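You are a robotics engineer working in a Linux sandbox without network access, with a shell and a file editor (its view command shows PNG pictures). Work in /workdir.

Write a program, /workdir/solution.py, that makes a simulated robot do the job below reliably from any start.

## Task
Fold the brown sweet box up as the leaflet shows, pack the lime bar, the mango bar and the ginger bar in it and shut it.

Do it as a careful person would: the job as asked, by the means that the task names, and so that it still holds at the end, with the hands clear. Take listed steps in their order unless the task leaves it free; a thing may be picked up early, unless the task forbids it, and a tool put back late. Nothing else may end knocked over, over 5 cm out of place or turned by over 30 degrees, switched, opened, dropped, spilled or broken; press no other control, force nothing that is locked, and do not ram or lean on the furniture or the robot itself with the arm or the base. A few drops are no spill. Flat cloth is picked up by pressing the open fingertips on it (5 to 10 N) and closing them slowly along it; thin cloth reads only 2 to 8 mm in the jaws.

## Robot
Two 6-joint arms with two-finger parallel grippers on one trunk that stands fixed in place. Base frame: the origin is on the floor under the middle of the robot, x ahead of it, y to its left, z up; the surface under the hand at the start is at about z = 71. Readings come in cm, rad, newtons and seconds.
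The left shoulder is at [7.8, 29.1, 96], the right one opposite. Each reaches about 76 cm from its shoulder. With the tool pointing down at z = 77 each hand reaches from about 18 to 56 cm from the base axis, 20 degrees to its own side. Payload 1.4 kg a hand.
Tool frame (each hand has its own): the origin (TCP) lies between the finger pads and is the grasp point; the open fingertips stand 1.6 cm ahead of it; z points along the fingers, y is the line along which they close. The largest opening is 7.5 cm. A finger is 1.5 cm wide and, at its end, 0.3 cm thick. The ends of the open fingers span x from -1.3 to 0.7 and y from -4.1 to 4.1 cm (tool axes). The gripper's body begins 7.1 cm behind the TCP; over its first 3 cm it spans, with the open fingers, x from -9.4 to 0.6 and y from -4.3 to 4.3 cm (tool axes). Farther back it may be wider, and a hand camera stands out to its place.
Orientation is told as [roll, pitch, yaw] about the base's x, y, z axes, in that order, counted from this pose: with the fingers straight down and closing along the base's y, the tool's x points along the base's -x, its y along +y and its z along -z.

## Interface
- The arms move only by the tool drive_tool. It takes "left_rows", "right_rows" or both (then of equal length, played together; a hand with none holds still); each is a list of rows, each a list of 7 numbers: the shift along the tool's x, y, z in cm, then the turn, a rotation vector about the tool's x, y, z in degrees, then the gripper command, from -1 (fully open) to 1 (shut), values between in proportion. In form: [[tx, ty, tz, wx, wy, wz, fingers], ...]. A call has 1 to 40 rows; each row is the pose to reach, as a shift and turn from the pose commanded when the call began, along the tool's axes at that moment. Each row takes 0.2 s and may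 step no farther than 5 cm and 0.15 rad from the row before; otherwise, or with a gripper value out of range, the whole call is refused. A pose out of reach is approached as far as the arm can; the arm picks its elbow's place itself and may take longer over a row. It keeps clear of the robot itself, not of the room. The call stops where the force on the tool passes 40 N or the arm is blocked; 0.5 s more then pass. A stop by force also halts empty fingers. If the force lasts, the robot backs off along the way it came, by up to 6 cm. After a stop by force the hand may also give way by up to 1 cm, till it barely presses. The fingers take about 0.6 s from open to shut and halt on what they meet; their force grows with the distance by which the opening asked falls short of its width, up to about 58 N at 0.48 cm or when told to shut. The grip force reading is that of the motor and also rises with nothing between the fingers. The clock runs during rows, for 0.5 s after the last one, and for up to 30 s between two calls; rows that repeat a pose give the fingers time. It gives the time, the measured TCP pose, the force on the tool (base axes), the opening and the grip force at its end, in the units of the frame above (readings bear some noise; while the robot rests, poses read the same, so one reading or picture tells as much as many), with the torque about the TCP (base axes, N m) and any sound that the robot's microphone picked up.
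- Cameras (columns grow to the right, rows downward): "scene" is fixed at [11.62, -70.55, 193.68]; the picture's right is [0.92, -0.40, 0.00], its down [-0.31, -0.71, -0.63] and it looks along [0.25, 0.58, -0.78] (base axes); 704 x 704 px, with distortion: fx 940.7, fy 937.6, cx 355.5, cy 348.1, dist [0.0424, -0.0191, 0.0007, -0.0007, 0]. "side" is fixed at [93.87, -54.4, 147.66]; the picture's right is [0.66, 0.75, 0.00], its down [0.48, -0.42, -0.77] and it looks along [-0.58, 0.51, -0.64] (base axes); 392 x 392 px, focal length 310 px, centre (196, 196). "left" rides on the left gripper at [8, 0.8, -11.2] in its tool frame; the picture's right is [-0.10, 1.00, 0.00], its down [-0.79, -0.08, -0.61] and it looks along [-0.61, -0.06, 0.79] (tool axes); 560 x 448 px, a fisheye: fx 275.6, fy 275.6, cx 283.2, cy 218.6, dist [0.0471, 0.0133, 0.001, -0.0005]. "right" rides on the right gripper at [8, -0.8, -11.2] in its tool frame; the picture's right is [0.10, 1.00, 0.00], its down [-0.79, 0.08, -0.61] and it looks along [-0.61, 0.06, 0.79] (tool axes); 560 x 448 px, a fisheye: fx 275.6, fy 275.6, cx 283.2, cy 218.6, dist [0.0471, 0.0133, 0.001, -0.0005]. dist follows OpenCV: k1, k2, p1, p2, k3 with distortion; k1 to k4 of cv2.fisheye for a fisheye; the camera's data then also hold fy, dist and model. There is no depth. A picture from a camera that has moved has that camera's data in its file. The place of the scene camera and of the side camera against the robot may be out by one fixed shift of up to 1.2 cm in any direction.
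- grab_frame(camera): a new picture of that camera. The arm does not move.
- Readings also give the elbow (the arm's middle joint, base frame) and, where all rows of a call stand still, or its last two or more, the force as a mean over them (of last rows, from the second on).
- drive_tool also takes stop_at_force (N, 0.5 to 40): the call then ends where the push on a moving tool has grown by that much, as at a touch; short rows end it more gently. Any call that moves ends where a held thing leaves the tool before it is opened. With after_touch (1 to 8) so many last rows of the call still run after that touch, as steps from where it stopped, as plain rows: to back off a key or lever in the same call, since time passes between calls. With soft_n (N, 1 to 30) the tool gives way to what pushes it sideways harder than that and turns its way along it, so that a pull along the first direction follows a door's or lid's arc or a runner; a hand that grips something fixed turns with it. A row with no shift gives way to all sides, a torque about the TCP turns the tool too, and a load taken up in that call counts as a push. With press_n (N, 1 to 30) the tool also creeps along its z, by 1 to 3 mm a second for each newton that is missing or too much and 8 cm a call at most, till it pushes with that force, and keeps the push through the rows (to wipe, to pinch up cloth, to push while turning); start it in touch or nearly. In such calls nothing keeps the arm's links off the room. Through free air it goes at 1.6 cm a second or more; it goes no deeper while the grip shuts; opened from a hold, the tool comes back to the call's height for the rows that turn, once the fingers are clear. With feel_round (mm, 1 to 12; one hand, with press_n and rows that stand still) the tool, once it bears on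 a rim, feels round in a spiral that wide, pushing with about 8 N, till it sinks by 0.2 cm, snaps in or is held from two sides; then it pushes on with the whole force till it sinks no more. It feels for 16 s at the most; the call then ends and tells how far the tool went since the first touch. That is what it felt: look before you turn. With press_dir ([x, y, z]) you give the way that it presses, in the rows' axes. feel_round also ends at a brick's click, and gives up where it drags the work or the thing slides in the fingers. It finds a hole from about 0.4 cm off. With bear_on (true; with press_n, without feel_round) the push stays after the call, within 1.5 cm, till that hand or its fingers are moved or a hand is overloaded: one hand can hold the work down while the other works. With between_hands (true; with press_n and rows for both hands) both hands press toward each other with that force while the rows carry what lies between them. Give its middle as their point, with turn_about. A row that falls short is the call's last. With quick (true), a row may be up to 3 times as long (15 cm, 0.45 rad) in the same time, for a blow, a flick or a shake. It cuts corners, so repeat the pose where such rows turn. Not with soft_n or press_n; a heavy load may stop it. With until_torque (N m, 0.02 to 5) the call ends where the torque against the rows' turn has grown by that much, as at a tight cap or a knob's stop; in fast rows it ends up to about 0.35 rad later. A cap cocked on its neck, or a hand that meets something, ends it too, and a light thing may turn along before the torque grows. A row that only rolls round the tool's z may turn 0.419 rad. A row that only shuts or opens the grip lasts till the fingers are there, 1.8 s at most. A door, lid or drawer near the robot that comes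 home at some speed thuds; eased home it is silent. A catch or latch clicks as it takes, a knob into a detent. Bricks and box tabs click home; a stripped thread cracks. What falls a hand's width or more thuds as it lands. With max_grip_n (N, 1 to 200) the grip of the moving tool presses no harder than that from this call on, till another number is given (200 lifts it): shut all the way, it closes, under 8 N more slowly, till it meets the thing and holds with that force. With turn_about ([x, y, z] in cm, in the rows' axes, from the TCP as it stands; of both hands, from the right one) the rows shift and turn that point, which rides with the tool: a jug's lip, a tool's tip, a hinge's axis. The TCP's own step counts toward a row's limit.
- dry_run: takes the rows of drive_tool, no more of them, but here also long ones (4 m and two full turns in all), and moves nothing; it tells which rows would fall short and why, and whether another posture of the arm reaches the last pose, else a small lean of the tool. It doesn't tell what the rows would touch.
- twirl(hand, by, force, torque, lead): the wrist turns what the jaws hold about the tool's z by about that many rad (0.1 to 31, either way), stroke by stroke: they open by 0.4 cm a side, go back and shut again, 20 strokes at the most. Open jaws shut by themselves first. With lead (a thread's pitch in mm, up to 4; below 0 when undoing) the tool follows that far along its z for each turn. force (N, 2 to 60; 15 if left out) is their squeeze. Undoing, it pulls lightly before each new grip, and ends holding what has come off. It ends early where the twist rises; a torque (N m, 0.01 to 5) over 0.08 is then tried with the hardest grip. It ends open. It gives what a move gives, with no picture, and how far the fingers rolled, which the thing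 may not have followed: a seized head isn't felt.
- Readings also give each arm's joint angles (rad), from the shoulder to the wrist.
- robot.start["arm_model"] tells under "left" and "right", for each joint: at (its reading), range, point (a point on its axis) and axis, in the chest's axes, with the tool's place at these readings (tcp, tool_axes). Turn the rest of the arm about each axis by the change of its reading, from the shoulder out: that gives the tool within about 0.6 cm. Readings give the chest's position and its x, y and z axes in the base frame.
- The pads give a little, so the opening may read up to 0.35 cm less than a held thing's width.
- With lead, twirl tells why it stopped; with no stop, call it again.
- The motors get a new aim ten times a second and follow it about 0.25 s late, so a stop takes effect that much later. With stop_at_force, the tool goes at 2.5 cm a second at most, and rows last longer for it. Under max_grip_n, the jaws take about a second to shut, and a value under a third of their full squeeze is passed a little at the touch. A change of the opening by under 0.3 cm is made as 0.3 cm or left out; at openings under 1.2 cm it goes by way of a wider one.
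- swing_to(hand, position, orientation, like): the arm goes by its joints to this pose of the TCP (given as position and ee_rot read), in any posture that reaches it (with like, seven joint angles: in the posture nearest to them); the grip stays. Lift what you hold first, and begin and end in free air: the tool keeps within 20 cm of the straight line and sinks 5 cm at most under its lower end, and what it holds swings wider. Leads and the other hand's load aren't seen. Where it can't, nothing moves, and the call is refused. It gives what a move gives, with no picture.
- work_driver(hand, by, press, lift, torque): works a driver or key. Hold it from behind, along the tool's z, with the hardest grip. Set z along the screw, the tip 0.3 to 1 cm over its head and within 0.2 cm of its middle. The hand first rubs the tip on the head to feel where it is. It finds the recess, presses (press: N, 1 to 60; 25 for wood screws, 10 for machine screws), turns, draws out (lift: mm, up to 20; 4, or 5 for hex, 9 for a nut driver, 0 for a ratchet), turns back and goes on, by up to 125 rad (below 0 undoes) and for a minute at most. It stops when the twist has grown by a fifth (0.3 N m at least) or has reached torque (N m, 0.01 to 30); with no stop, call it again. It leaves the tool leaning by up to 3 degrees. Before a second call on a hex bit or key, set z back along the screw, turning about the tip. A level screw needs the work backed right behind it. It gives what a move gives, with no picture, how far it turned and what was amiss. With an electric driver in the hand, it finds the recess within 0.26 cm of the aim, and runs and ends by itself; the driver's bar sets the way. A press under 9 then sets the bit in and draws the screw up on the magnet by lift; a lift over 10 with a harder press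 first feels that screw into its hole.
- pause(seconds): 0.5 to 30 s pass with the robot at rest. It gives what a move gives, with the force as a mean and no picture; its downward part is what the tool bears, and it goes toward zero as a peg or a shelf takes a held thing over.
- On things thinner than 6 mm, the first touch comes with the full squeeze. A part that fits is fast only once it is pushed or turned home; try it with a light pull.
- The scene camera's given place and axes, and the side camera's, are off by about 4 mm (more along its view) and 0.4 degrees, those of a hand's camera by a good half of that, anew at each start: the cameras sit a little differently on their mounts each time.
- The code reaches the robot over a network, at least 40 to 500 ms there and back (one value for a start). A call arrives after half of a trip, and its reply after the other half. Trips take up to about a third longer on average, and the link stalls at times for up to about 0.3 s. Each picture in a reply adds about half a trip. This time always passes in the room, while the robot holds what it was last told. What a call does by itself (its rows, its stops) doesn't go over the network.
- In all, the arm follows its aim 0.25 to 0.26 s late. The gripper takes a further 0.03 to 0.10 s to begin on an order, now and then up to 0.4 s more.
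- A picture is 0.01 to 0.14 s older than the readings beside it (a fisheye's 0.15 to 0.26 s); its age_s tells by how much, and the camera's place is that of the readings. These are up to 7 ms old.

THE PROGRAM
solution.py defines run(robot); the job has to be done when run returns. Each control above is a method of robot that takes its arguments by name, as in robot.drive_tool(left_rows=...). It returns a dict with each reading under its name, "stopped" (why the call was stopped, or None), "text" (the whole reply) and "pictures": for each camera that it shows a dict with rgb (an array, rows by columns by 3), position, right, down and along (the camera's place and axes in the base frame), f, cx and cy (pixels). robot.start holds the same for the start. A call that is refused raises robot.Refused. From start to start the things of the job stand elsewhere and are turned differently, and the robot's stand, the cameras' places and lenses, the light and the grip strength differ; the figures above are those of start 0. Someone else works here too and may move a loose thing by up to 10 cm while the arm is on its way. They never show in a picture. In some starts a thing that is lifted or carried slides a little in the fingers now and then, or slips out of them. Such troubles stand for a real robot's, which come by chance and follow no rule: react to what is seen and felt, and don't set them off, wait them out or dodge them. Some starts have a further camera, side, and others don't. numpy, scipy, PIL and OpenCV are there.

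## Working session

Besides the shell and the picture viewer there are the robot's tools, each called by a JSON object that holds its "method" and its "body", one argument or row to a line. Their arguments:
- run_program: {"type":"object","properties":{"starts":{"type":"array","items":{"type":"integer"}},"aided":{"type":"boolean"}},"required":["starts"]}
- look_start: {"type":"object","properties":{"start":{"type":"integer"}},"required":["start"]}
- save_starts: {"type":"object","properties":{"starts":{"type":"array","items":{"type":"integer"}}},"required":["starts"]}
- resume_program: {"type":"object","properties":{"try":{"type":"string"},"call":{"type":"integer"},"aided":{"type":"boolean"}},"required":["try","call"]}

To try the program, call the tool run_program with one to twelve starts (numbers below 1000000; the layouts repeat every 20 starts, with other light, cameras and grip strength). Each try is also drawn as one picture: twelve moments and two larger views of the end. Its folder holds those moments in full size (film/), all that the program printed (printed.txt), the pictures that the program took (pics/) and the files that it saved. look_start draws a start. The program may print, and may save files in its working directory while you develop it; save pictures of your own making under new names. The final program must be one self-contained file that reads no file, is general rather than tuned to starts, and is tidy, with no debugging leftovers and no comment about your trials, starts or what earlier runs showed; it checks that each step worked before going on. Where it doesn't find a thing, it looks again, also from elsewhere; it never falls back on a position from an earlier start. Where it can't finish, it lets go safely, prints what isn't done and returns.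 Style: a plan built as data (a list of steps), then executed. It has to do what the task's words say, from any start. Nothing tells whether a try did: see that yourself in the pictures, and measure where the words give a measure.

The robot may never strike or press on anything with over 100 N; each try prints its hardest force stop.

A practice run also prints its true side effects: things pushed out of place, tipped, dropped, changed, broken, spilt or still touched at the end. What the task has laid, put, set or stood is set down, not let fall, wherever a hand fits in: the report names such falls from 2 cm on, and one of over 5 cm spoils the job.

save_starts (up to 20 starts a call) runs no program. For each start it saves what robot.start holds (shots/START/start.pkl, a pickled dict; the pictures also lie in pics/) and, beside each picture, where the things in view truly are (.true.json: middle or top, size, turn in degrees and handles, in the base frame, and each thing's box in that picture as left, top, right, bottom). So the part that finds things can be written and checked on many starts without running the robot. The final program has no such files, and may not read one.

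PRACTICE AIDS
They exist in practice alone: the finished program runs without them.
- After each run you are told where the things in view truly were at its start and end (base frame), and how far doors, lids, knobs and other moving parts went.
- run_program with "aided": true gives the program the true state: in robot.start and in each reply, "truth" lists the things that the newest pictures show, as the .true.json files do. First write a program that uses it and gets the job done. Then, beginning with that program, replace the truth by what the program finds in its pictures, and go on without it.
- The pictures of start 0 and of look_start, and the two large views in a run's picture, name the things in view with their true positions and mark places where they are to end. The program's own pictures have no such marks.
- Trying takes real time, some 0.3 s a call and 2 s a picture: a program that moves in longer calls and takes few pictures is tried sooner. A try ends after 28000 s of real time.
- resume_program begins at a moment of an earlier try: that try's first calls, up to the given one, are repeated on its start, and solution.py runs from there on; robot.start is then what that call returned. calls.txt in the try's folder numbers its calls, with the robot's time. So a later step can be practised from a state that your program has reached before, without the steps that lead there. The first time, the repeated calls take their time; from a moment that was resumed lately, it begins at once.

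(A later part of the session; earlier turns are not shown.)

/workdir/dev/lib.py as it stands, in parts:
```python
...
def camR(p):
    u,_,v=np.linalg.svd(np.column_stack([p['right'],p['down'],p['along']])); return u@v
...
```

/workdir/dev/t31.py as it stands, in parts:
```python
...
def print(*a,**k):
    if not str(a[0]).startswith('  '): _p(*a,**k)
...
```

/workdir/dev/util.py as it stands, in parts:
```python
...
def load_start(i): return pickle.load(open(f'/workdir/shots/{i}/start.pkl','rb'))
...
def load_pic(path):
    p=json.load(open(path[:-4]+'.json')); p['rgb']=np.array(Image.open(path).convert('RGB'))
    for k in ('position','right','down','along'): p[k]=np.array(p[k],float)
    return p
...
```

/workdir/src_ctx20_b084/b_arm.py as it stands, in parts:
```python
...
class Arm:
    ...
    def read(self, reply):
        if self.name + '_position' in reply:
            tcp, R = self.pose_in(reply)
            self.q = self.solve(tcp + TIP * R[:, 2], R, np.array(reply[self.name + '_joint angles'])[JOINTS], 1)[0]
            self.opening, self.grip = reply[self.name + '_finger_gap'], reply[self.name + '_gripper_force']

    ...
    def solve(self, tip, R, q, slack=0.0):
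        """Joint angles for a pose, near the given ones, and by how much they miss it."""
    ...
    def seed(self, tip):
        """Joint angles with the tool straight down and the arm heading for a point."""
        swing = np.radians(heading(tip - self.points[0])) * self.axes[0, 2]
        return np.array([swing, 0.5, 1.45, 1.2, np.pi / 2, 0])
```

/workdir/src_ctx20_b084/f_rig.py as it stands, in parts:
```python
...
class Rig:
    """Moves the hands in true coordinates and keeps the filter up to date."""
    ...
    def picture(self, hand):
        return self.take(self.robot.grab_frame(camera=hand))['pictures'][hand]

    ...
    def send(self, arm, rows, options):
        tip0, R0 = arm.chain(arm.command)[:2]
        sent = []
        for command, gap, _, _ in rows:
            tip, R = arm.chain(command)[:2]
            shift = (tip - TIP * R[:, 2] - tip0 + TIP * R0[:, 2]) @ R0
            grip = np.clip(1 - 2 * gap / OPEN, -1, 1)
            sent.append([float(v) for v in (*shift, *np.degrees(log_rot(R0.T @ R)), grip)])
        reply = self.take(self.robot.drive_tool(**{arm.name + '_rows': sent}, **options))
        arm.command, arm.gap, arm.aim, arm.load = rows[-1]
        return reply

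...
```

View /workdir/v/a.png

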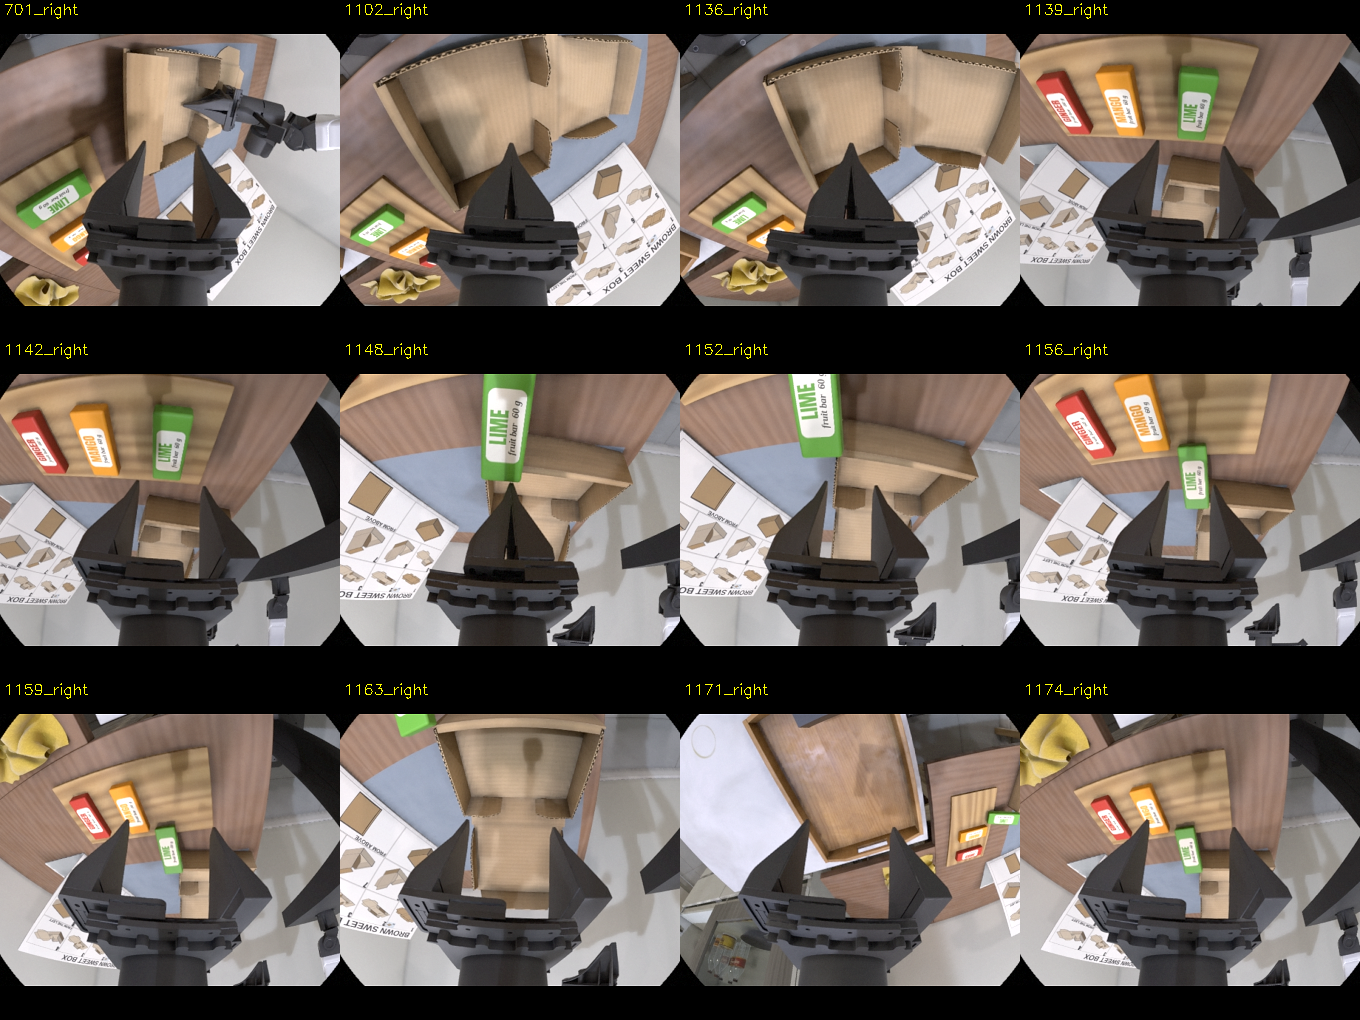

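```bash
cd /workdir && tail -75 runs/084_start60/calls.txt | tr '\n' ';' | sed 's/ s / /g; s/drive_tool/D/g; s/grab_frame/G/g; s/pause/P/g'; echo; grep -v "drive_tool\|grab_frame\|pause" runs/084_start60/calls.txt | head; ls runs/084_start60/pics/*_right.png | sed 's/.*\///; s/_right.png//' | sort -n | tr '\n' ' '; cat src/f_rig.py
```

```text
348 701.2 G;349 703.8 D;350 706.4 D;351 707.7 D;352 708.8 D;353 709.8 D;354 714.5 P;355 718.1 D;356 719.4 P;357 719.6 G;358 725.1 D;359 726.2 P;360 726.4 G;361 729.1 D;362 733.0 D;363 737.7 P;364 741.4 D;365 742.5 P;366 742.6 G;367 746.9 D;368 748.5 D;369 750.6 D;370 756.5 D;371 757.5 D;372 761.3 D;373 762.8 D;374 764.0 D;375 765.2 P;376 765.3 G;377 767.2 D;378 770.5 D;379 777.0 D;380 778.2 D;381 779.4 P;382 779.6 G;383 782.8 D;384 785.9 D;385 787.2 D;386 788.4 D;387 789.5 D;388 794.1 P;389 797.8 D;390 799.0 P;391 799.1 G;392 806.3 D;393 807.4 P;394 807.6 G;395 810.6 D;396 815.1 D;397 819.8 P;398 823.0 D;399 824.2 P;400 824.3 G;401 828.4 D;402 829.4 D;403 830.6 P;404 831.7 P;405 832.9 P;406 833.0 G;407 836.3 D;408 837.4 P;409 838.5 P;410 839.7 P;411 839.8 G;412 842.4 D;413 844.5 D;414 848.1 D;415 851.0 D;416 852.1 P;417 852.3 G;418 855.5 D;419 858.4 D;420 859.5 P;421 859.7 G;422 862.9 D;
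000 341 345 363 433 443 446 452 458 463 

# ---------------------------------------------------------------- moving and looking

class Rig:
    """Moves the hands in true coordinates and keeps the filter up to date."""

    def __init__(self, robot):
        self.robot = robot
        self.arms = {hand: Arm(robot.start, hand) for hand in HANDS}
        self.world = World(self.arms)
        self.clicks, self.holds, self.view, self.place, self.packed = 0, {}, None, None, []

    def take(self, reply):
        for arm in self.arms.values():
            arm.read(reply)
        self.clicks += str(reply.get('heard', '')).count('click')
        return reply

    def wait(self, seconds):
        self.take(self.robot.pause(seconds=seconds))

    def picture(self, hand):
        return self.take(self.robot.grab_frame(camera=hand))['pictures'][hand]

    def here(self, hand):
        arm = self.arms[hand]
        return Way(*arm.aimed()[1:], arm.gap)

    def track(self, arm, ways, speed, spin):
        """The joint commands, openings, expected readings and loads, row by row."""
        true, tip, R = arm.aimed()
        last, rows = (arm.aim + arm.load / STIFFNESS, arm.gap, arm.aim, arm.load), []
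        for way in ways:
            count = int(np.linalg.norm(way.tip - tip) / 3) + 1 if way.straight else 1
            spun, gap, load = log_rot(way.R @ R.T), last[1], last[3]
            for s in np.arange(1, count + 1) / count:
                part = Way(tip + s * (way.tip - tip), exp_rot(s * spun) @ R, 0, way.force)
                part.at = part.tip + way.at - way.tip
                true, aim, wanted, miss = arm.plan(part, true if way.straight else arm.seed(way.tip))
                if miss > 0.5:
                    raise Failed(f'the {arm.name} hand cannot reach {np.round(part.tip)}')
                wanted = load + s * (wanted - load)
                goal = (aim + wanted / STIFFNESS, gap + s * (way.gap - gap), aim, wanted)
                rows += self.between(arm, last, goal, speed, spin)
                last = goal
            tip, R = way.tip, way.R
        aim = arm.aim
        for k, row in enumerate(rows):
            arm.drag, aim = np.clip(arm.drag + (row[2] - aim) / np.radians(0.3), -1, 1), row[2]
            rows[k] = (row[0] + arm.drag * FRICTION - SAG, *row[1:])
        return rows

    @staticmethod
    def between(arm, a, b, speed, spin):
        poses = [arm.chain(a[0] + s * (b[0] - a[0]))[:2] for s in np.linspace(0, 1, 7)]
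        steps = [max(np.linalg.norm(p[0] - o[0]) / speed, np.linalg.norm(log_rot(p[1] @ o[1].T)) / spin)
                 for o, p in zip(poses, poses[1:])]
        count = int(6 * max(steps)) + 1
        return [tuple(u + (v - u) * s for u, v in zip(a, b)) for s in np.arange(1, count + 1) / count]

    def send(self, arm, rows, options):
        tip0, R0 = arm.chain(arm.command)[:2]
        sent = []
        for command, gap, _, _ in rows:
            tip, R = arm.chain(command)[:2]
            shift = (tip - TIP * R[:, 2] - tip0 + TIP * R0[:, 2]) @ R0
            grip = np.clip(1 - 2 * gap / OPEN, -1, 1)
            sent.append([float(v) for v in (*shift, *np.degrees(log_rot(R0.T @ R)), grip)])
        reply = self.take(self.robot.drive_tool(**{arm.name + '_rows': sent}, **options))
        arm.command, arm.gap, arm.aim, arm.load = rows[-1]
        return reply

    def move(self, hand, ways, speed=3.0, spin=0.11, rest=1, hitches=3, **options):
        """Takes a hand along the ways, going on after so many stops at card leaving a pad. Tells whether it got through."""
        arm = self.arms[hand]
        rows = self.track(arm, ways, speed, spin)
        rows += rows[-1:] * rest
        while rows:
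            reply = self.send(arm, rows[:40], options)
            if not reply['stopped'] and not any('out of reach' in key for key in reply):
                rows = rows[40:]
                continue
            self.recover(hand, reply)
            slip = re.search(r'row (\d+).*left the tool', reply['stopped'] or '')
            if not slip or hitches == 0:
                return False
            rows, hitches = rows[min(int(slip[1]), len(rows)) - 1:], hitches - 1
            rows[:1] = self.between(arm, (arm.command, arm.opening, arm.aim, arm.load), rows[0], 1.5, spin)
        return True

    def recover(self, hand, reply):
        """A stop takes the push off both hands. Puts it back on one that holds the box down."""
        other = OTHER[hand]
        self.arms[hand].anchor()
        hold = self.holds.pop(other, None)
        if hold is None:
            self.arms[other].adrift = True
            return
        if np.linalg.norm(reply[other + '_wrist_force']) < 0.4 * np.linalg.norm(hold.force):
            self.arms[other].anchor()
            self.move(other, [hold.moved(force=(0, 0, 0)), hold], speed=1.0)
        self.holds[other] = hold

    def travel(self, hand, way, over=None):
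        """Takes a hand to a pose over the top of the box, or else over a given height above the table."""
        arm, here = self.arms[hand], self.here(hand)
        clear = max(self.world.top(), self.world.origin[2] + 2.6) + 1.5 if over is None else self.world.origin[2] + over
        near = np.linalg.norm((way.tip - here.tip)[:2]) < 2 and np.linalg.norm(log_rot(way.R @ here.R.T)) < 0.2
        if near and not arm.adrift:
            self.move(hand, [way])
            return
        for height in clear + np.arange(0, 13, 3):
            up, above = (arm.within_reach(w.moved(EZ * max(0, height - w.tip[2]), force=(0, 0, 0))) for w in (here, way))
            a, b = arm.plan(up, arm.aimed()[0])[0], arm.plan(above, arm.seed(above.tip))[0]
            poses = [arm.chain(a + s * (b - a))[:2] for s in np.linspace(0, 1, 12)]
            if min((HAND_POINTS @ R.T + tip)[:, 2].min() for tip, R in poses) + arm.errors[18] > clear - 1.2:
                break
        above.straight = False
        ways = [up, above, way]
        for _ in range(4):
            if arm.opening > way.gap + 1:
                self.move(hand, ways[:-1], rest=3)
                ways = [above.moved(), way]
        self.move(hand, ways, rest=1 + 2 * arm.adrift)
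        for _ in range(3):
            if not arm.adrift and np.abs(arm.q - arm.aim).max() < 0.04:
                break
            arm.command, arm.aim, arm.adrift = arm.command + arm.q - arm.aim, arm.q.copy(), False
            self.move(hand, [way])

    def park(self, hand):
        """Takes a hand out of the other's way."""
        arm = self.arms[hand]
        azimuth = 25 * np.sign(arm.points[0, 1])
        tip = np.r_[arm.points[0, :2] + 24 * np.array([cos(azimuth), sin(azimuth)]), 96]
        if np.linalg.norm(arm.pose()[0] - tip) > 4:
            self.travel(hand, Way(tip, leaning(azimuth, 0, 0), OPEN))

    def choose(self, hand, options, what, coming=None):
        """The best of several (ways to check, bonus, result) that the arm can reach, clear of the other's ways."""
        arm, now, balls = self.arms[hand], self.here(hand).R, self.arms[OTHER[hand]].room(coming)
        best = (-np.inf, None)
        for ways, bonus, result in sorted(options, key=lambda option: -option[1]):
            bonus -= 0.02 * np.linalg.norm(log_rot(ways[0].R @ now.T))
            if 0.15 + bonus > best[0]:
                room = arm.margin(ways, balls)
                if room > 0.02 and min(room, 0.15) + bonus > best[0]:
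                    best = (min(room, 0.15) + bonus, result)
        if best[1] is None:
            raise Failed(f'the {hand} hand cannot reach {what}')
        return best[1]

    def insist(self, hand, way, direction, most):
        """Pushes harder along a direction till the fingertips have got to their place. Gives the way with that push."""
        arm = self.arms[hand]
        for _ in range(3):
            short = (way.tip - arm.pose()[0]) @ direction
            J = direction @ arm.jacobian(arm.q)[:3]
            push = np.clip(way.force @ direction + short / (0.01 * J @ (J / STIFFNESS)), 0, most)
            if short < 0.12 or push < way.force @ direction + 0.2:
                break
            way = way.moved(force=way.force + (push - way.force @ direction) * direction)
            self.move(hand, [way], speed=0.5)
        return way

    def guide(self, hand, ways, most, more=(0, 0, 0), **options):
        """Takes a hand along the ways, adding the push that keeps the fingertips on them. Gives that push."""
        arm, more = self.arms[hand], np.array(more, float)
        for way in ways:
            for _ in range(4):
                arrived = self.move(hand, [way.moved(force=way.force + more)], **options)
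                miss, J = way.tip - arm.pose()[0], arm.jacobian(arm.q)[:3]
                if arrived:
                    before, more = more, more + np.linalg.solve(0.01 * J @ (J / STIFFNESS).T, miss)
                    more /= max(1, np.linalg.norm(more) / most)
                    if np.linalg.norm(miss) < 0.25 or np.linalg.norm(more - before) < 0.2:
                        break
            print('      force', (way.force + more) @ self.world.axes, 'miss', miss @ self.world.axes, end=''); peek(self, hand)  # DEV
        return more

    def lift_off(self, hand, height=5.0):
        """Takes the push off a hand where it has got to, so that it drags nothing along, and draws it back."""
        here = Way(*self.arms[hand].pose(), self.arms[hand].gap)
        self.holds.pop(hand, None)
        self.move(hand, [here.moved(0.3 * EZ)], speed=1.5, rest=0)
        for back in (-here.R[:, 2], EZ):
            if self.move(hand, [self.arms[hand].within_reach(here.moved(0.3 * EZ + height * back))], speed=2.0):
                return

    def look(self, hand, cases=()):
        """Learns from a new picture, beginning with the case, of several sets of creases' angles, that it bears out best."""
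        def merit(case):
            self.world.assume(case, 5)
            return self.world.fit(hand, self.view)[0].merit

        for _ in range(4):
            before = self.arms[hand].q
            self.wait(0.5)
            if np.abs(self.arms[hand].q - before).max() < 0.004:
                break
        self.view = self.world.view(hand, self.picture(hand))
        if cases:
            print('    cases', [round(merit(case)) for case in cases])  # DEV
            merit(max(cases, key=merit))
        return self.world.update(hand, self.view)

    def measure(self, hand, panel, angle, spread):
        """Looks for a crease's angle near what is expected, and else at any angle."""
        for allowed in (spread, 40):
            self.world.expect(panel, angle, allowed)
            if self.look(hand) and self.world.doubt(panel) < 4:
                return
        self.world.expect(panel, angle, spread)

    def survey(self, hand, cases=()):
        """Looks for the box from above, from one place after another. The first of the cases is the tallest."""
        arm = self.arms[hand]
        for x, y, height, roll in ((0, 3, 17, 0), (-4, -6, 20, 35), (-4, 10, 20, -35), (-8, 2, 24, 0)):
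            self.world.assume(cases[0] if cases else {}, 5)
            middle = self.world.origin + (x, y, 0)
            azimuth = heading(middle - arm.points[0])
            reach = min(np.linalg.norm((middle - arm.points[0])[:2]) - 6, 44)
            tip = np.r_[arm.points[0, :2] + reach * np.array([cos(azimuth), sin(azimuth)]), middle[2] + height]
            tip[2] = max(tip[2], self.world.top() + 3)
            views = [Way(tip, leaning(azimuth, tilt, roll), OPEN) for tilt in (0, 10, 20, 30)]
            self.travel(hand, self.choose(hand, [([way], -0.03 * k, way) for k, way in enumerate(views)], 'a view of the box'))
            if self.look(hand, cases):
                return
        raise Failed('the box is not to be seen')

    def approach(self, hand, plan, done=lambda: False):
        """Goes to the first way of a plan and looks, till the plan stays the same. Gives it, or None if the job is done."""
        ways = plan()
        for _ in range(5):
            first = ways[0][0]
            self.travel(hand, first)
            if not self.look(hand):
                self.survey(hand)
                first = self.here(hand)
            if done():
                return None
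            ways = plan()
            if np.linalg.norm(ways[0][0].tip - first.tip) < 2 and np.linalg.norm(log_rot(ways[0][0].R @ first.R.T)) < 0.15:
                return ways
        raise Failed('the box does not stay where it is seen')

    def achieve(self, hand, plan, act, done, what, tries=4):
        """Repeats an action, planned anew from a fresh look each time, till a look shows that it has worked."""
        for _ in range(tries):
            ways = self.approach(hand, plan, done)
            if ways is None:
                return
            act(*ways)
            if self.look(hand) and done():
                return
        raise Failed(what)


def clear_hand(rig, hand):
    """Lets go of the card, draws a hand back and parks it."""
    arm = rig.arms[hand]
    with suppress(Failed, rig.robot.Refused):
        if arm.grip > 2 and arm.opening > 0.2:
            rig.move(hand, [Way(*arm.pose(), min(arm.opening + 2, OPEN))], rest=3)
        if arm.pose()[0][2] < rig.world.origin[2] + 7:
            rig.lift_off(hand, 8)
    rig.holds.pop(hand, None)
    with suppress(Failed, rig.robot.Refused):
        rig.park(hand)
```

View /workdir/runs/084_start60/film.png

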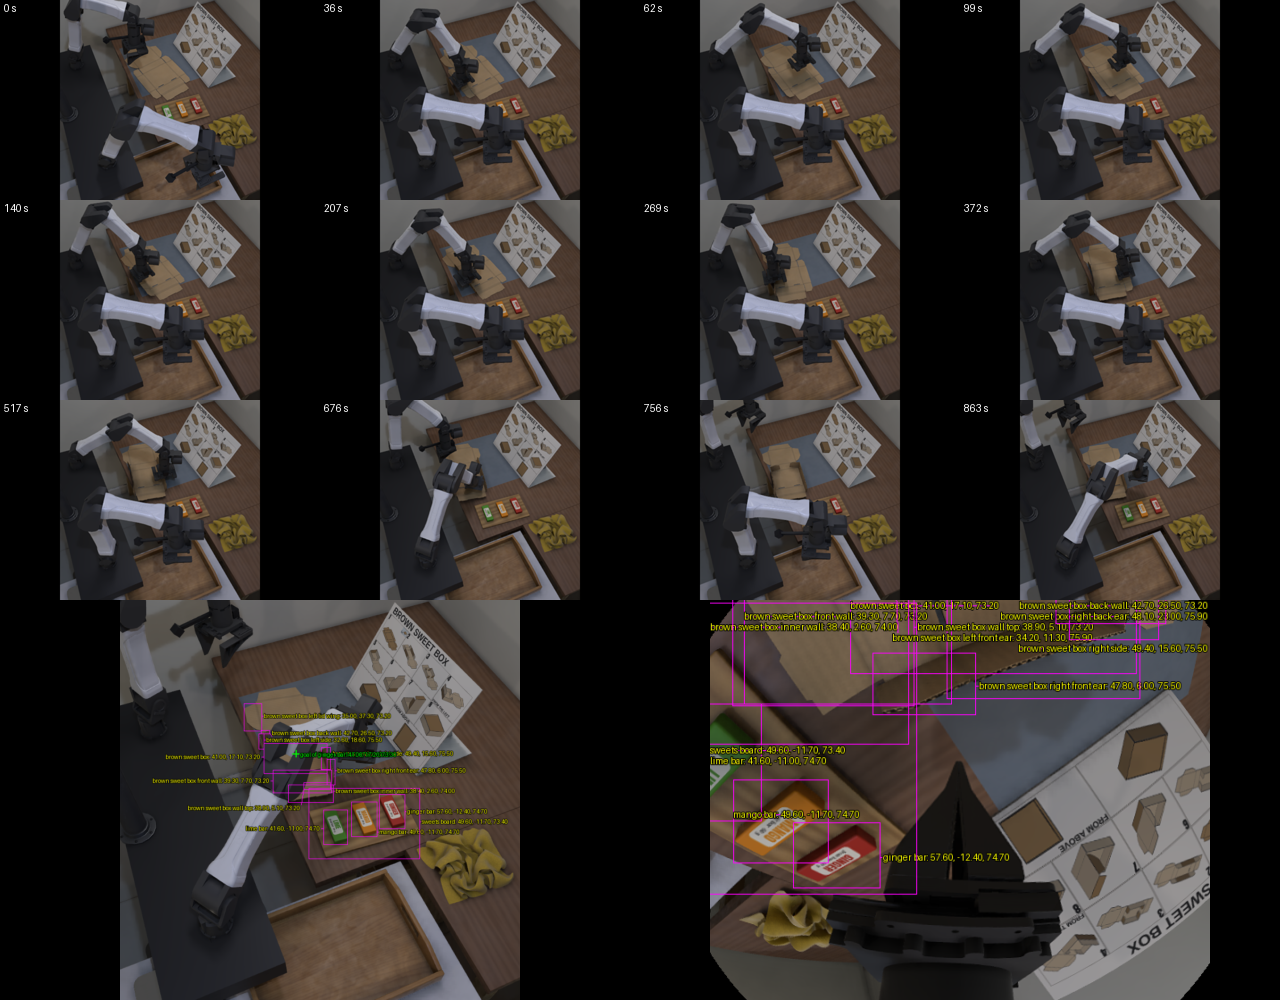

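```bash
cd /workdir && cat src/b_arm.py && cat src/k_ears.py
```

```text
# ---------------------------------------------------------------- the arms

TIP = 1.6
OPEN = 7.5
JOINTS = [0, 1, 3, 4, 5, 6]
WRIST_STOP = 1.44
MOST_BEND = 9.8, 0.31
STIFFNESS = np.array([80, 80, 80, 10, 10, 10.0])
FRICTION = np.radians([0.08, 0.42, 0.3, 0.2, 0.11, 0.11])
SAG = np.radians([0, 0, 0.2, -0.05, 0, 0])
HAND_POINTS = np.array([(x, y, z) for x, z in ((0, 0), (-9.4, -8.7), (1, -8.7)) for y in (-4.3, 4.3)] + [(9.5, 0, -12.5)])
HAND_BALLS = np.array([(-0.5, 0, -1.5, 1.5), (-2.5, 0, -5.5, 3.2), (-1.5, 0, -10.5, 4.5), (-7, 0, -10.5, 4.5),
                       (4, 0, -12.5, 2), (8, 0, -12.7, 2.2), (-4.45, 0, -14.5, 3.8), (-4.45, 0, -18.2, 3.8)])
LINK_MASSES = np.array([1.47, 0.98, 0.47, 0.4, 0.7])


def off_body(balls):
    """How far the balls of a hand and its wrist stay ahead of the robot's own beam."""
    return (balls[:10, 0] - balls[:10, 3]).min() - 14


class Way:
    """A pose of the fingertips, with the opening and the force that they shall exert at a point."""

    def __init__(self, tip, R, gap, force=(0, 0, 0), at=None, straight=True):
        self.tip, self.R, self.gap = np.asarray(tip, float), R, gap
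        self.force, self.straight = np.asarray(force, float), straight
        self.at = self.tip if at is None else np.asarray(at, float)

    def moved(self, shift=(0, 0, 0), gap=None, force=None):
        return Way(self.tip + shift, self.R, self.gap if gap is None else gap,
                   self.force if force is None else force, self.at + shift)

    def clearance(self, points):
        """How far points stay from the fingers and the gripper's body."""
        x, y, z = ((points - self.tip) @ self.R).T
        finger = np.max([z, x - 0.6, 0.7 * (z - x - 0.8), np.abs(y) - self.gap / 2 - 0.3 + 0.23 * z,
                         self.gap / 2 - np.abs(y)], 0)
        body = np.max([z + 8.7, x - 1, -x - 9.4, np.abs(y) - 5], 0)
        return np.minimum(finger, body).min(initial=10)

    def wrench(self):
        return np.r_[self.force, cross(self.at - self.tip, self.force)]


class Arm:
    """Kinematics of one arm. Its errors: 6 joint offsets, 6 of the camera's mount, 4 joints' flex, 3 of its foot."""

    SPREAD = np.r_[0.015, 0.02, 0.02, 0.04, 0.04, 0.04, [0.2] * 3, [0.003] * 3, 0.0007, 0.0007, 0.003, 0.003, 1, 1, 0.5]

    def __init__(self, start, name):
        model, chest = start['arm_model'][name], np.array(start['chest axes']).T
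        self.name = name
        self.zero, self.range = np.array(model['at'])[JOINTS], np.array(model['range'])[JOINTS]
        self.points = np.array(model['point'])[JOINTS] @ chest.T + start['chest position']
        self.axes = unit(np.array(model['axis'])[JOINTS] @ chest.T)
        tcp, self.R0 = self.pose_in(start)
        self.tip0 = tcp + TIP * self.R0[:, 2]
        camera = start['pictures'][name]
        u, _, v = np.linalg.svd(np.column_stack([camera['right'], camera['down'], camera['along']]))
        self.mount = self.R0.T @ u @ v, self.R0.T @ (camera['position'] - self.tip0)
        self.errors = np.r_[np.zeros(12), 0.001, 0.001, 0.008, 0.008, np.zeros(3)]
        self.load = np.zeros(6)
        self.read(start)
        self.command, self.aim, self.gap = self.q.copy(), self.q.copy(), OPEN
        self.drag, self.adrift, self.carried = np.zeros(6), False, None

    def pose_in(self, reply):
        R = Rotation.from_euler('xyz', reply[self.name + '_ee_rot']).as_matrix() @ DOWN
        return np.array(reply[self.name + '_position'], float), R

    def read(self, reply):
        if self.name + '_position' in reply:
            tcp, R = self.pose_in(reply)
            self.q = self.solve(tcp + TIP * R[:, 2], R, np.array(reply[self.name + '_joint angles'])[JOINTS], 1)[0]
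            self.opening, self.grip = reply[self.name + '_finger_gap'], reply[self.name + '_gripper_force']

    def anchor(self):
        """After a stop the robot takes the measured pose for its command."""
        self.command, self.aim, self.load, self.adrift = self.q.copy(), self.q.copy(), np.zeros(6), True

    def chain(self, q):
        """The fingertips' place, the tool's axes, and a point and the axis of each joint."""
        R, t, points, axes = np.eye(3), np.zeros(3), [], []
        for point, axis, angle in zip(self.points, self.axes, q - self.zero):
            points.append(R @ point + t)
            axes.append(R @ axis)
            Q = exp_rot(axis * angle)
            R, t = R @ Q, t + R @ (point - Q @ point)
        return R @ self.tip0 + t, R @ self.R0, np.array(points), np.array(axes)

    def jacobian(self, q):
        tip, _, points, axes = self.chain(q)
        return np.vstack([cross(axes, tip - points).T, axes.T])

    def solve(self, tip, R, q, slack=0.0):
        """Joint angles for a pose, near the given ones, and by how much they miss it."""
        for _ in range(40):
            here, axes_here, points, axes = self.chain(q)
            miss = np.r_[tip - here, 20 * log_rot(R @ axes_here.T)]
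            if np.abs(miss).max() < 0.003:
                break
            J = np.vstack([cross(axes, here - points).T, 20 * axes.T])
            step = np.linalg.solve(J.T @ J + 0.3 * np.eye(6), J.T @ miss)
            step *= min(1, 0.4 / (np.abs(step).max() + 1e-9))
            q = np.clip(q + step, self.range[:, 0] - slack, self.range[:, 1] + slack)
        return q, np.linalg.norm(miss)

    def weight(self, q):
        """The torques of the links' weight."""
        tip, R, points, axes = self.chain(q)
        middles = np.vstack([(points[1:5] + points[2:]) / 2, points[5] + 0.27 * (tip - points[5]) - 1.5 * R[:, 0]])
        moments = cross(middles[None] - points[:, None], -0.0981 * EZ) * LINK_MASSES[:, None]
        carried = np.arange(1, 6)[None] >= np.arange(6)[:, None]
        return ((moments * carried[..., None]).sum(1) * axes).sum(1)

    def offset(self, q, load, errors=None):
        """What the joints truly stand beyond their readings."""
        errors = self.errors if errors is None else errors
        return errors[:6] + np.r_[0, errors[12:16], 0] * (self.weight(q) - load)

    def pose(self, errors=None):
        """Where the fingertips truly are, and the tool's true axes."""
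        errors = self.errors if errors is None else errors
        tip, R = self.chain(self.q + self.offset(self.q, self.load, errors))[:2]
        return tip + errors[16:], R

    def aimed(self):
        """The true joint angles that the arm was last sent to, and their pose."""
        true = self.aim + self.offset(self.aim, self.load)
        tip, R = self.chain(true)[:2]
        return true, tip + self.errors[16:], R

    def camera(self, errors):
        tip, R = self.pose(errors)
        return R @ exp_rot(errors[9:12]) @ self.mount[0], tip + R @ (self.mount[1] + errors[6:9])

    def parts(self):
        """Points round each finger, the gripper's body, its load, the wrist and the forearm, as they truly stand."""
        tip, R = self.pose()
        half = self.opening / 2
        parts = [[(x, sign * y, -h) for h in np.linspace(0, 8.7, 4) for x in (0.6, -0.8 - h) for y in (half, half + 0.3 + 0.23 * h)]
                 for sign in (-1, 1)]
        parts.append([(x, y, z) for x in (-9.4, -4, 0.8) for y in np.linspace(-5, 5, 5) for z in (-8.7, -12, -15, -19)])
        parts += [self.carried] if self.carried is not None else []
        corners = unit([(x, y, z) for x in (-1, 0, 1) for y in (-1, 0, 1) for z in (-1, 0, 1)])
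        wrist = [ball[:3] + ball[3] * corners for ball in self.balls(self.q + self.offset(self.q, self.load))[7:]]
        return [np.array(part) @ R.T + tip for part in parts] + wrist

    def plan(self, way, seed):
        """For a way: the true joint angles, the readings to expect, the torques to exert, and the miss."""
        true, miss = self.solve(way.tip - self.errors[16:], way.R, seed, 0.15)
        J = self.jacobian(true)
        load = 0.01 * J.T @ way.wrench()
        bent = J @ (load / STIFFNESS)
        load /= max(1, np.linalg.norm(bent[:3]) / MOST_BEND[0], np.linalg.norm(bent[3:]) / MOST_BEND[1])
        return true, true - self.offset(true, load), load, miss

    def within_reach(self, way):
        """A way, shifted or made more upright as far as the joints and the robot's body need it."""
        for _ in range(12):
            true, aim, _, miss = self.plan(way, self.seed(way.tip))
            if true[2] < 0.45:
                way = way.moved(1.5 * unit((self.points[0] - way.tip) * (1, 1, 0)))
            elif miss > 0.1 or true[3] > WRIST_STOP or np.minimum(aim - self.range[:, 0], self.range[:, 1] - aim)[:5].min() < 0.02:
                way = Way(way.tip, exp_rot(0.12 * cross(way.R[:, 2], -EZ)) @ way.R, way.gap)
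            elif off_body(self.balls(true)) < 1:
                way = way.moved(EX)
            else:
                break
        return way

    def balls(self, *postures):
        """The middles and radii of balls that fill the hand, the wrist and the forearm."""
        rows = []
        for q in postures:
            tip, R, points, _ = self.chain(q)
            hand = HAND_BALLS[:, :3] @ R.T + tip
            forearm = points[3] + np.linspace(0, 1, 6)[:, None] * (points[2] - points[3])
            middles = np.vstack([hand, points[4] + 0.5 * (points[4] - hand[-1]), forearm])
            rows.append(np.column_stack([middles + self.errors[16:], np.r_[HAND_BALLS[:, 3], [4] * 7]]))
        return np.vstack(rows)

    def room(self, ways=None):
        """The balls that the arm and its command take up, now or along some ways."""
        if ways is None:
            return self.balls(self.aimed()[0], self.command)
        plans = [self.plan(way, self.seed(way.tip)) for way in ways]
        return self.balls(*(q for true, aim, load, _ in plans for q in (true, aim + load / STIFFNESS)))

    def margin(self, ways, other):
        """How far the joints stay from their stops, and the arm from the other's balls; below 0 where they do not."""
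        least = np.inf
        q = self.seed(ways[0].tip)
        for way in ways:
            q, aim, load, miss = self.plan(way, q)
            command = aim + load / STIFFNESS
            room = np.minimum(np.minimum(aim, command) - self.range[:, 0], self.range[:, 1] - np.maximum(aim, command))
            balls = self.balls(q, command)
            apart = np.linalg.norm(balls[:, None, :3] - other[:, :3], axis=2) - balls[:, None, 3] - other[:, 3]
            least = min(least, room.min() - miss, WRIST_STOP - q[3], (min(aim[2], command[2]) - 0.35) / 2,
                        off_body(balls) / 40, (apart.min() - 1.0) / 25)
            if least < -0.1:
                break
        return least

    def seed(self, tip):
        """Joint angles with the tool straight down and the arm heading for a point."""
        swing = np.radians(heading(tip - self.points[0])) * self.axes[0, 2]
        return np.array([swing, 0.5, 1.45, 1.2, np.pi / 2, 0])


# ---------------------------------------------------------------- pushing with one hand while the other holds

FINGERS = np.array([(x, y, -h) for h in np.arange(0, 8.1, 0.5) for x in (0.6, -0.8 - h) for y in (-0.3 - 0.23 * h, 0.3 + 0.23 * h)])


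def hold_down(rig, hand, y, azimuth, tilt, roll, force):
    """Presses the shut fingers on the middle line of the base, tilted toward an azimuth of the box, and leaves them there."""
    world = rig.world

    def plan():
        point, rims, options = world.at(0, y, HALF_CARD), world.rims(), []
        for more_azimuth in (0, -8, 8, -16, 16, -24, 24):
            for more_tilt in (0, -5, -10):
                R = leaning(world.yaw + azimuth + more_azimuth, tilt + more_tilt, roll)
                way = Way(point - min(FINGERS[:4] @ R.T, key=lambda corner: corner[2]), R, 0, at=point)
                ways = [way.moved(7 * EZ), way.moved(EZ), way.moved(-0.3 * EZ), way.moved(force=-force / 2 * EZ),
                        way.moved(force=-force * EZ)]
                if way.clearance(rims) > 0.6:
                    options.append((ways[::4], -0.002 * abs(more_azimuth) - 0.006 * abs(more_tilt), ways))
        return [rig.choose(hand, options, 'the base')]

    ways, = rig.approach(hand, plan)
    rig.move(hand, ways[:2], max_grip_n=10)
    for share in (1, 0.75, 0.55):
        pressing = [way.moved(force=share * way.force) for way in ways[2:]]
        if rig.move(hand, pressing, speed=0.8):
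            rig.holds[hand] = pressing[-1]
            where(rig, hand, 'hold')  # DEV
            return
    raise Failed(f'the {hand} hand cannot hold the box down')


def plan_ear(rig, hand, ear, goal):
    """Ways that bring the shut fingers down behind an ear, push it round and let it go.

    A fresh crease gets a short stroke of its own with the very fingertips: pushed higher up, it tips the side over and jams.
    """
    world, start, side = rig.world, rig.world.angle(ear), ear.split()[0] + ' side'
    radius, top = (4.6 if 'front' in ear else 3.9), world.origin[2] + 4.6
    toward = heading(world.spot(ear, 0)[0] - rig.arms[hand].points[0])
    rims, behind = world.rims([ear]), start - 14 if world.beyond(ear, 18) else min(start - 14, -36 if 'left' in ear or world.doubt(ear) > 5 else -22)
    goal, crux, heights = (goal, goal, (1.8, 2.8, 1.5)) if start > 18 else (62, 10, (1.3, 1.9, 1.9))

    def pushing(R, angle, force=0.0, heights=heights):
        point, _, normal = world.spot(ear, radius, changed={ear: angle})
        rise = radius * sin(max(angle, 0)) * max(0, cos(world.angle(side)))
        tip = np.r_[point[:2], world.origin[2] + rise + np.interp(angle, (0, 90, 148), heights)]
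        fingers = tip + FINGERS @ R.T
        height = top + 6 * sin(max(angle, 0)) * cos(world.angle(side))
        reach = ((fingers[fingers[:, 2] < height] - point) @ normal).max() + HALF_CARD
        flat = unit(normal * (1, 1, 0))
        return Way(tip - reach * flat / (flat @ normal), R, 0, force * flat, point), reach

    options = []
    for tilt in (0, 12, 22, 32):
        for roll in range(-105, 106, 15):
            R = leaning(toward, tilt, roll)
            ways, reaches = zip(*(pushing(R, angle) for angle in np.linspace(behind, goal, 5)))
            if min(way.clearance(rims) for way in ways) > 0.3:
                options.append((ways, -0.08 * pushing(R, crux)[1] - 0.03 * np.mean(reaches) - 0.002 * tilt, R))
    R = rig.choose(hand, options, 'the ' + ear)
    first = pushing(R, behind)[0]
    push = [pushing(R, angle, np.interp(angle, (start, goal), (0.2, 0.6)))[0] for angle in np.arange(goal, behind + 4, -10)[::-1]]
    back = [pushing(R, angle, heights=(1.0, 1.1, 1.5))[0] for angle in np.linspace(goal - 10, springs_to(goal) - 22, 6)]
    return [first.moved(6 * EZ), first], push, back + [back[-1].moved(6 * EZ)], goal


def fold_ear(rig, hand, ear):
    world, side, goals = rig.world, ear.split()[0] + ' side', [148]

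    def act(down, push, back, goal):
        rig.move(hand, down, speed=1.5, max_grip_n=10)
        rig.move(hand, push, speed=1.0)
        rig.insist(hand, push[-1], unit(push[-1].force), 3)
        short = np.linalg.norm((rig.arms[hand].pose()[0] - push[-1].tip)[:2])
        print('    goal', goal, 'short', short.round(1), end=''); peek(rig, hand)  # DEV
        rig.wait(4)
        rig.move(hand, back, speed=1.2)
        world.stir()
        world.expect(ear, springs_to(goal) if short < 1.5 else 10, 20)
        world.expect(side, world.angle(side) - 1, 3.5)
        goals.append(goals[-1] + 6 * (goal > 90 and short < 1.5))

    rig.achieve(hand, lambda: plan_ear(rig, hand, ear, goals[-1]), act, lambda: world.beyond(ear, 79), f'the {ear} does not stay folded', 5)
```

```bash
cd /workdir && cat src/p_plan.py && cat runs/084_start60/pics/463_right.json | head -50; cat runs/084_start60/printed.txt | tail
```

```text
# ---------------------------------------------------------------- the plan

def find_box(rig):
    rig.world.update('left', rig.world.view('left', rig.robot.start['pictures']['left']))
    rig.survey('left')


Place = namedtuple('Place', 'x y yaw slack twist', defaults=(2.2, 6))
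Hold = namedtuple('Hold', 'y azimuth tilt roll force')
Step = namedtuple('Step', 'what hand action arguments place hold cases', defaults=((), None, None, ()))

IN_REACH, FOR_SIDES, FOR_FRONT = Place(45.2, 17.5, 0, 2.8, 90), Place(40.5, 17.5, -10), Place(42.3, 10.5, -10, 1.6)
FOR_WING, FOR_LID = Place(40, 10.5, -10), Place(42, 11.5, -13)
FROM_FRONT, BY_MIDDLE = Hold(-4, 65, 36, 90, 12), Hold(1, 75, 36, 90, 14)
FROM_BEHIND, FAR_BEHIND = Hold(2.5, -90, 33, 180, 20), Hold(4.2, -90, 38, 180, 14)

# Each step: the hand that works, where the box has to stand for it, how the other hand holds its base down,
# and how the creases may stand after a failure.
PLAN = [
    Step('find the blank', 'left', find_box),
    Step('fold the left side up', 'left', fold_flap, ('left side', 68, 138), IN_REACH),
    Step('press the left side over', 'left', press_side, ('left side', 153), FOR_SIDES),
    Step('start the crease of the inner wall', 'left', fold_flap, ('inner wall', 17.5, 42), FOR_SIDES),
    Step('fold the right side up', 'left', fold_flap, ('right side', 68, 138), FOR_SIDES),
    Step('press the right side over', 'left', press_side, ('right side', 142), FOR_SIDES),
    Step('look with the right hand', 'right', Rig.survey, ('right',), FOR_SIDES),
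    Step('fold the left back ear in', 'left', fold_ear, ('left', 'left back ear'), FOR_SIDES, FROM_FRONT),
    Step('fold the right back ear in', 'left', fold_ear, ('left', 'right back ear'), FOR_SIDES, FROM_FRONT),
    Step('fold the left front ear in', 'right', fold_ear, ('right', 'left front ear'), FOR_SIDES, FROM_BEHIND),
    Step('fold the right front ear in', 'right', fold_ear, ('right', 'right front ear'), FOR_SIDES, FROM_BEHIND),
    Step('crease the inner wall', 'right', crease_inner_wall, (), FOR_SIDES, FROM_BEHIND),
    Step('crease the front wall', 'right', crease_front_wall, (), FOR_SIDES, FROM_BEHIND),
    Step('fold the front wall up', 'right', raise_front, (), FOR_SIDES, FROM_BEHIND),
    Step('stand the right side upright', 'left', press_side, ('right side', 90), FOR_FRONT),
    Step('roll the front wall into its slots', 'right', latch_front, (), FOR_FRONT, FAR_BEHIND),
    Step('fold the right wing in', 'left', fold_flap, ('right lid wing', 85, 166), FOR_WING),
    Step('fold the left wing in', 'left', fold_flap, ('left lid wing', 85, 166), FOR_LID),
    Step('fold the flap of the lid in', 'left', fold_flap, ('lid flap', 54, 113), FOR_LID),
    Step('crease the back wall', 'left', lift_lid, (), FOR_LID, BY_MIDDLE, BACK_CASES),
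    Step('fold the back wall up', 'left', raise_back, (), FOR_LID, BY_MIDDLE, BACK_CASES),
    Step('pack the lime bar', 'right', pack_bar, ('lime', 4.6), FOR_LID),
    Step('pack the mango bar', 'right', pack_bar, ('mango', 0.1), FOR_LID),
    Step('pack the ginger bar', 'right', pack_bar, ('ginger', -4.4), FOR_LID),
    Step('shut the box', 'right', shut_box, (), FOR_LID, cases=LID_CASES),
]


def prepare(rig, step, before):
    """Brings the box to its place for a step, and the idle hand to its post."""
    idle = OTHER[step.hand]
    if rig.holds and step.hold == before.hold:
        return
    for holder in list(rig.holds):
        rig.park(OTHER[holder])
        rig.lift_off(holder, 9)
    if rig.place:
        place_box(rig)
    if step.hold:
        rig.park(step.hand)
        hold_down(rig, idle, *step.hold)
    else:
        rig.park(idle)


def clear_hands(rig):
    for hand in sorted(HANDS, key=lambda hand: hand in rig.holds):
        clear_hand(rig, hand)


def carry_out(rig, step, before):
    """Does a step. After a failure it clears the hands, looks at the box anew and sets it straight. Tells whether it worked."""
    rig.place = step.place
    for attempt in range(3):
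        try:
            if attempt > 0:
                rig.world.stir(1, 4, 3)
                rig.survey('left', step.cases)
                rig.place = step.place and step.place._replace(slack=0.6 * step.place.slack, twist=0.7 * step.place.twist)
            prepare(rig, step, before)
            step.action(rig, *step.arguments)
            return True
        except (Failed, ValueError, rig.robot.Refused) as trouble:
            print(f'{step.what}: {trouble}')
            clear_hands(rig)
    return False


def run(robot):
    rig = Rig(robot)
    for number, step in enumerate(PLAN):
        if not carry_out(rig, step, PLAN[number - 1]):
            print('Not done:', '; '.join(left.what for left in PLAN[number:]))
            return
        print('Done:', step.what)
    clear_hands(rig)
{"position": [43.94, 6.07, 91.98], "right": [0.4683, 0.8336, 0.2928], "down": [0.5516, -0.5347, 0.6401], "along": [0.6902, -0.1382, -0.7103], "f": 275.6, "cx": 283.2, "cy": 218.6, "fy": 275.6, "dist": [0.0471, 0.0133, 0.001, -0.0005], "model": "fisheye", "age_s": 0.245}Done: press the right side over
Done: look with the right hand
fold the left back ear in: the right hand cannot hold the box down
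Done: fold the left back ear in
Done: fold the right back ear in
Done: fold the left front ear in
fold the right front ear in: the right hand cannot reach [52.  5. 83.]
fold the right front ear in: the right hand cannot reach [52.  5. 83.]
fold the right front ear in: the right hand cannot reach [52.  5. 83.]
Not done: fold the right front ear in; crease the inner wall; crease the front wall; fold the front wall up; stand the right side upright; roll the front wall into its slots; fold the right wing in; fold the left wing in; fold the flap of the lid in; crease the back wall; fold the back wall up; pack the lime bar; pack the mango bar; pack the ginger bar; shut the box
```

```bash
cd /workdir && cat dev/lib.py | head -40; cat dev/t50.py | head -50; ls shots | head -30
```

```text
import sys,glob,json,pickle,time,os
sys.path.insert(0,'/workdir/dev')
from util import *
for f in sorted(glob.glob('/workdir/src/*.py')): exec(compile(open(f).read(),f,'exec'))
np.set_printoptions(precision=2,suppress=True,linewidth=170)
def draw(fit,s=1.5,text=''):
    e=fit.edges(); im=cv2.resize(fit.view.picture['rgb'],None,fx=s,fy=s,interpolation=cv2.INTER_CUBIC)
    sup,ins=e.support()
    for u,a,b,o in zip(e.pixels,sup,ins,e.sure):
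        c=(0,0,255) if not b else ((0,255,0) if o else (0,255,255)) if a>0.4 else ((255,0,0) if o else (255,0,255))
        cv2.circle(im,tuple(int(v) for v in ((u+0.5)*s-0.5)*16),24,c,-1,cv2.LINE_AA,4)
    cv2.putText(im,text,(5,im.shape[0]-10),0,0.55,(255,255,0),1,cv2.LINE_AA); return im
def sheet(ims,n,out='/workdir/v/a.png'):
    ims=list(ims); ims+=[ims[0]*0]*(-len(ims)%n)
    Image.fromarray(np.vstack([np.hstack(ims[k:k+n]) for k in range(0,len(ims),n)])).save(out)
def camR(p):
    u,_,v=np.linalg.svd(np.column_stack([p['right'],p['down'],p['along']])); return u@v
def loose_prior(Rb,tb,sp=1.2,sr=0.06):
    # camera error about a point 14 cm ahead of it
    c=Rb.T@(np.array([0,0,14.])-tb); M=np.eye(6); M[:3,3:]=np.array([cross(c,e) for e in np.eye(3)]).T
    S=np.eye(20)*np.radians(0.3)**2; S[:6,:6]=M@np.diag([sp**2]*3+[sr**2]*3)@M.T; return S
import io,types
class Loader(pickle.Unpickler):
    def find_class(s,m,n): return globals()[n] if m=='boxdev' else super().find_class(m,n)
def unp(b):
    w=Loader(io.BytesIO(b)).load()
    if isinstance(w,World): w.__dict__.setdefault('locked',np.zeros(14,bool))
    for a in (w.arms if isinstance(w,World) else w['arms']).values(): a.__dict__.setdefault('carried',None)
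    return w
def rundir(run=None): return f'/workdir/runs/{run}' if run and os.path.isdir(f'/workdir/runs/{run}') else sorted(glob.glob(f'/workdir/runs/{run or ""}*'))[-1]
def load_run(run=None):
    r=rundir(run); d=pickle.load(open(r+'/dev.pkl','rb')); g=[n for n,name,k,_ in d['log'] if name=='grab_frame']
    f=[p for p in sorted(glob.glob(r+'/pics/*.png'),key=lambda p:int(os.path.basename(p).split('_')[0])) if not os.path.basename(p).startswith('000')]
    d['pic']=dict(zip(g,f[-len(g):] if g else [])); d['dir']=r; return d
"""wide swing gains on 082_start40 pictures"""
exec(open('/workdir/dev/lib.py').read())
def gains(fit,panel):
    k=5+panel; cur=fit.state()[2][panel]; e=fit.edges(panels=BLANK.below[panel]); sup,ins=e.support(1.8); w=e.weight@ins
    A=np.arange(-9,160,3.); m=np.array([fit.edges(np.r_[fit.x[:k],np.radians(a-fit.angles0[panel]),fit.x[k+1:]],BLANK.below[panel]).score(1.8) for a in A])
    now=e.score(1.8); far=np.abs(A-cur)>9; b=np.flatnonzero(far)[m[far].argmax()]
    return cur,w,now,A[b],m[b]
if __name__=='__main__':
  rig=Rig(types.SimpleNamespace(start=load_start(0)))
  ims=[]
  for n,rs in ((273,30),(277,30),(294,48),(294,62),(294,75),(296,75),(300,75),(308,75),(312,75),(312,62),(327,77),(330,77),(345,80),(348,80),(382,80),(391,80),(436,80)):
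    p=load_pic(f'/workdir/runs/082_start40/pics/{n}_left.png'); R=camR(p); t=np.array(p['position'])
    ang=np.zeros(15)
    for k,v in {'left side':86,'left front ear':-17,'left back ear':-17 if n<420 else 86,'inner wall':21,'right side':rs}.items(): ang[BLANK.index[k]]=v
    Rb=R.T@turn(EZ,-10); tb=R.T@(np.array([40.5,17.3,73.15])-t)
    cov=[]
    for sg in (-1,1):
        P=np.array([(x,sg*y,-h) for h in np.linspace(0,8.7,4) for x in (0.6,-0.8-h) for y in (3.6,4.1+0.23*h)]); cov.append((P-rig.arms['left'].mount[1])@rig.arms['left'].mount[0])
    P=np.array([(x, y, z) for x in (-9.4, -4, 0.8) for y in np.linspace(-5, 5, 5) for z in (-8.7, -12, -15, -19)]); cov.append((P-rig.arms['left'].mount[1])@rig.arms['left'].mount[0])
    v=View(p,cov); S=loose_prior(Rb,tb,1.5,0.07); S[6:,6:]=np.diag(np.radians(np.where(ang[1:]!=0,2,0.3))**2)
    g=Fit(v,Rb,tb,ang,S); fits=[Fit(v,*g.state(np.r_[x,np.zeros(14)]),S).solve() for x in g.places()]+[g.solve()]; f=max(fits,key=lambda f:f.merit)
    print(n,rs,f'share {f.share:.2f} seen {f.seen:.0f} merit {f.merit:.0f}',np.round(gains(f,BLANK.index['right side']),1)); ims.append(draw(f,0.8,f'{n} {rs}'))
  sheet(ims[2:14],3)
0
1
10
11
12
13
14
15
16
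17
18
19
2
3
4
5
6
7
8
9
```

```bash
cd /workdir && cat > dev/t60.py <<'EOF'
exec(open('/workdir/dev/lib.py').read())
rig=Rig(types.SimpleNamespace(start=load_start(0)))
arm=rig.arms['right']
print('range',arm.range)
for n in (433,443,446,452,458,463):
    p=load_pic(f'/workdir/runs/084_start60/pics/{n}_right.png'); Rc=camR(p); t=np.array(p['position'])
    R=Rc@arm.mount[0].T; tip=t-R@arm.mount[1]
    q,m=arm.solve(tip,R,arm.seed(tip),1)
    print(n,'tip',tip,'z',R[:,2],'x',R[:,0],'q',q,round(m,2))
EOF
python3 dev/t60.py; python3 dev/sheet.py 084_start60 right,left -i=-12: -s 340 -r 60
```

```text
range [[-2.58  3.02]
 [-1.54  2.06]
 [ 0.03  3.05]
 [-1.54  1.54]
 [ 0.03  3.11]
 [-2.06  2.06]]
433 tip [27.43  7.8  80.14] z [ 0.05  0.1  -0.99] x [ 0.19 -0.98 -0.09] q [ 1.12  0.77  1.41  0.85  1.58 -0.64] 0.0
443 tip [30.59  5.27 79.95] z [ 0.04  0.1  -0.99] x [ 0.19 -0.98 -0.09] q [ 1.02  0.74  1.46  0.83  1.55 -0.74] 0.0
446 tip [29.24  5.86 80.26] z [ 0.13  0.26 -0.96] x [-0.66  0.74  0.11] q [0.86 0.49 1.96 0.41 1.5  1.74] 0.0
452 tip [35.59  7.65 79.66] z [ 0.13  0.26 -0.96] x [-0.66  0.75  0.11] q [0.78 0.67 1.67 0.51 1.48 1.66] 0.0
458 tip [52.56  4.36 80.31] z [ 0.21  0.22 -0.95] x [-0.92  0.36 -0.12] q [0.55 1.39 0.25 1.21 1.49 0.92] 0.0
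463 tip [53.53  4.93 80.34] z [ 0.21  0.22 -0.95] x [-0.81  0.59 -0.04] q [0.54 1.38 0.27 1.19 1.49 1.17] 0.13
12
```

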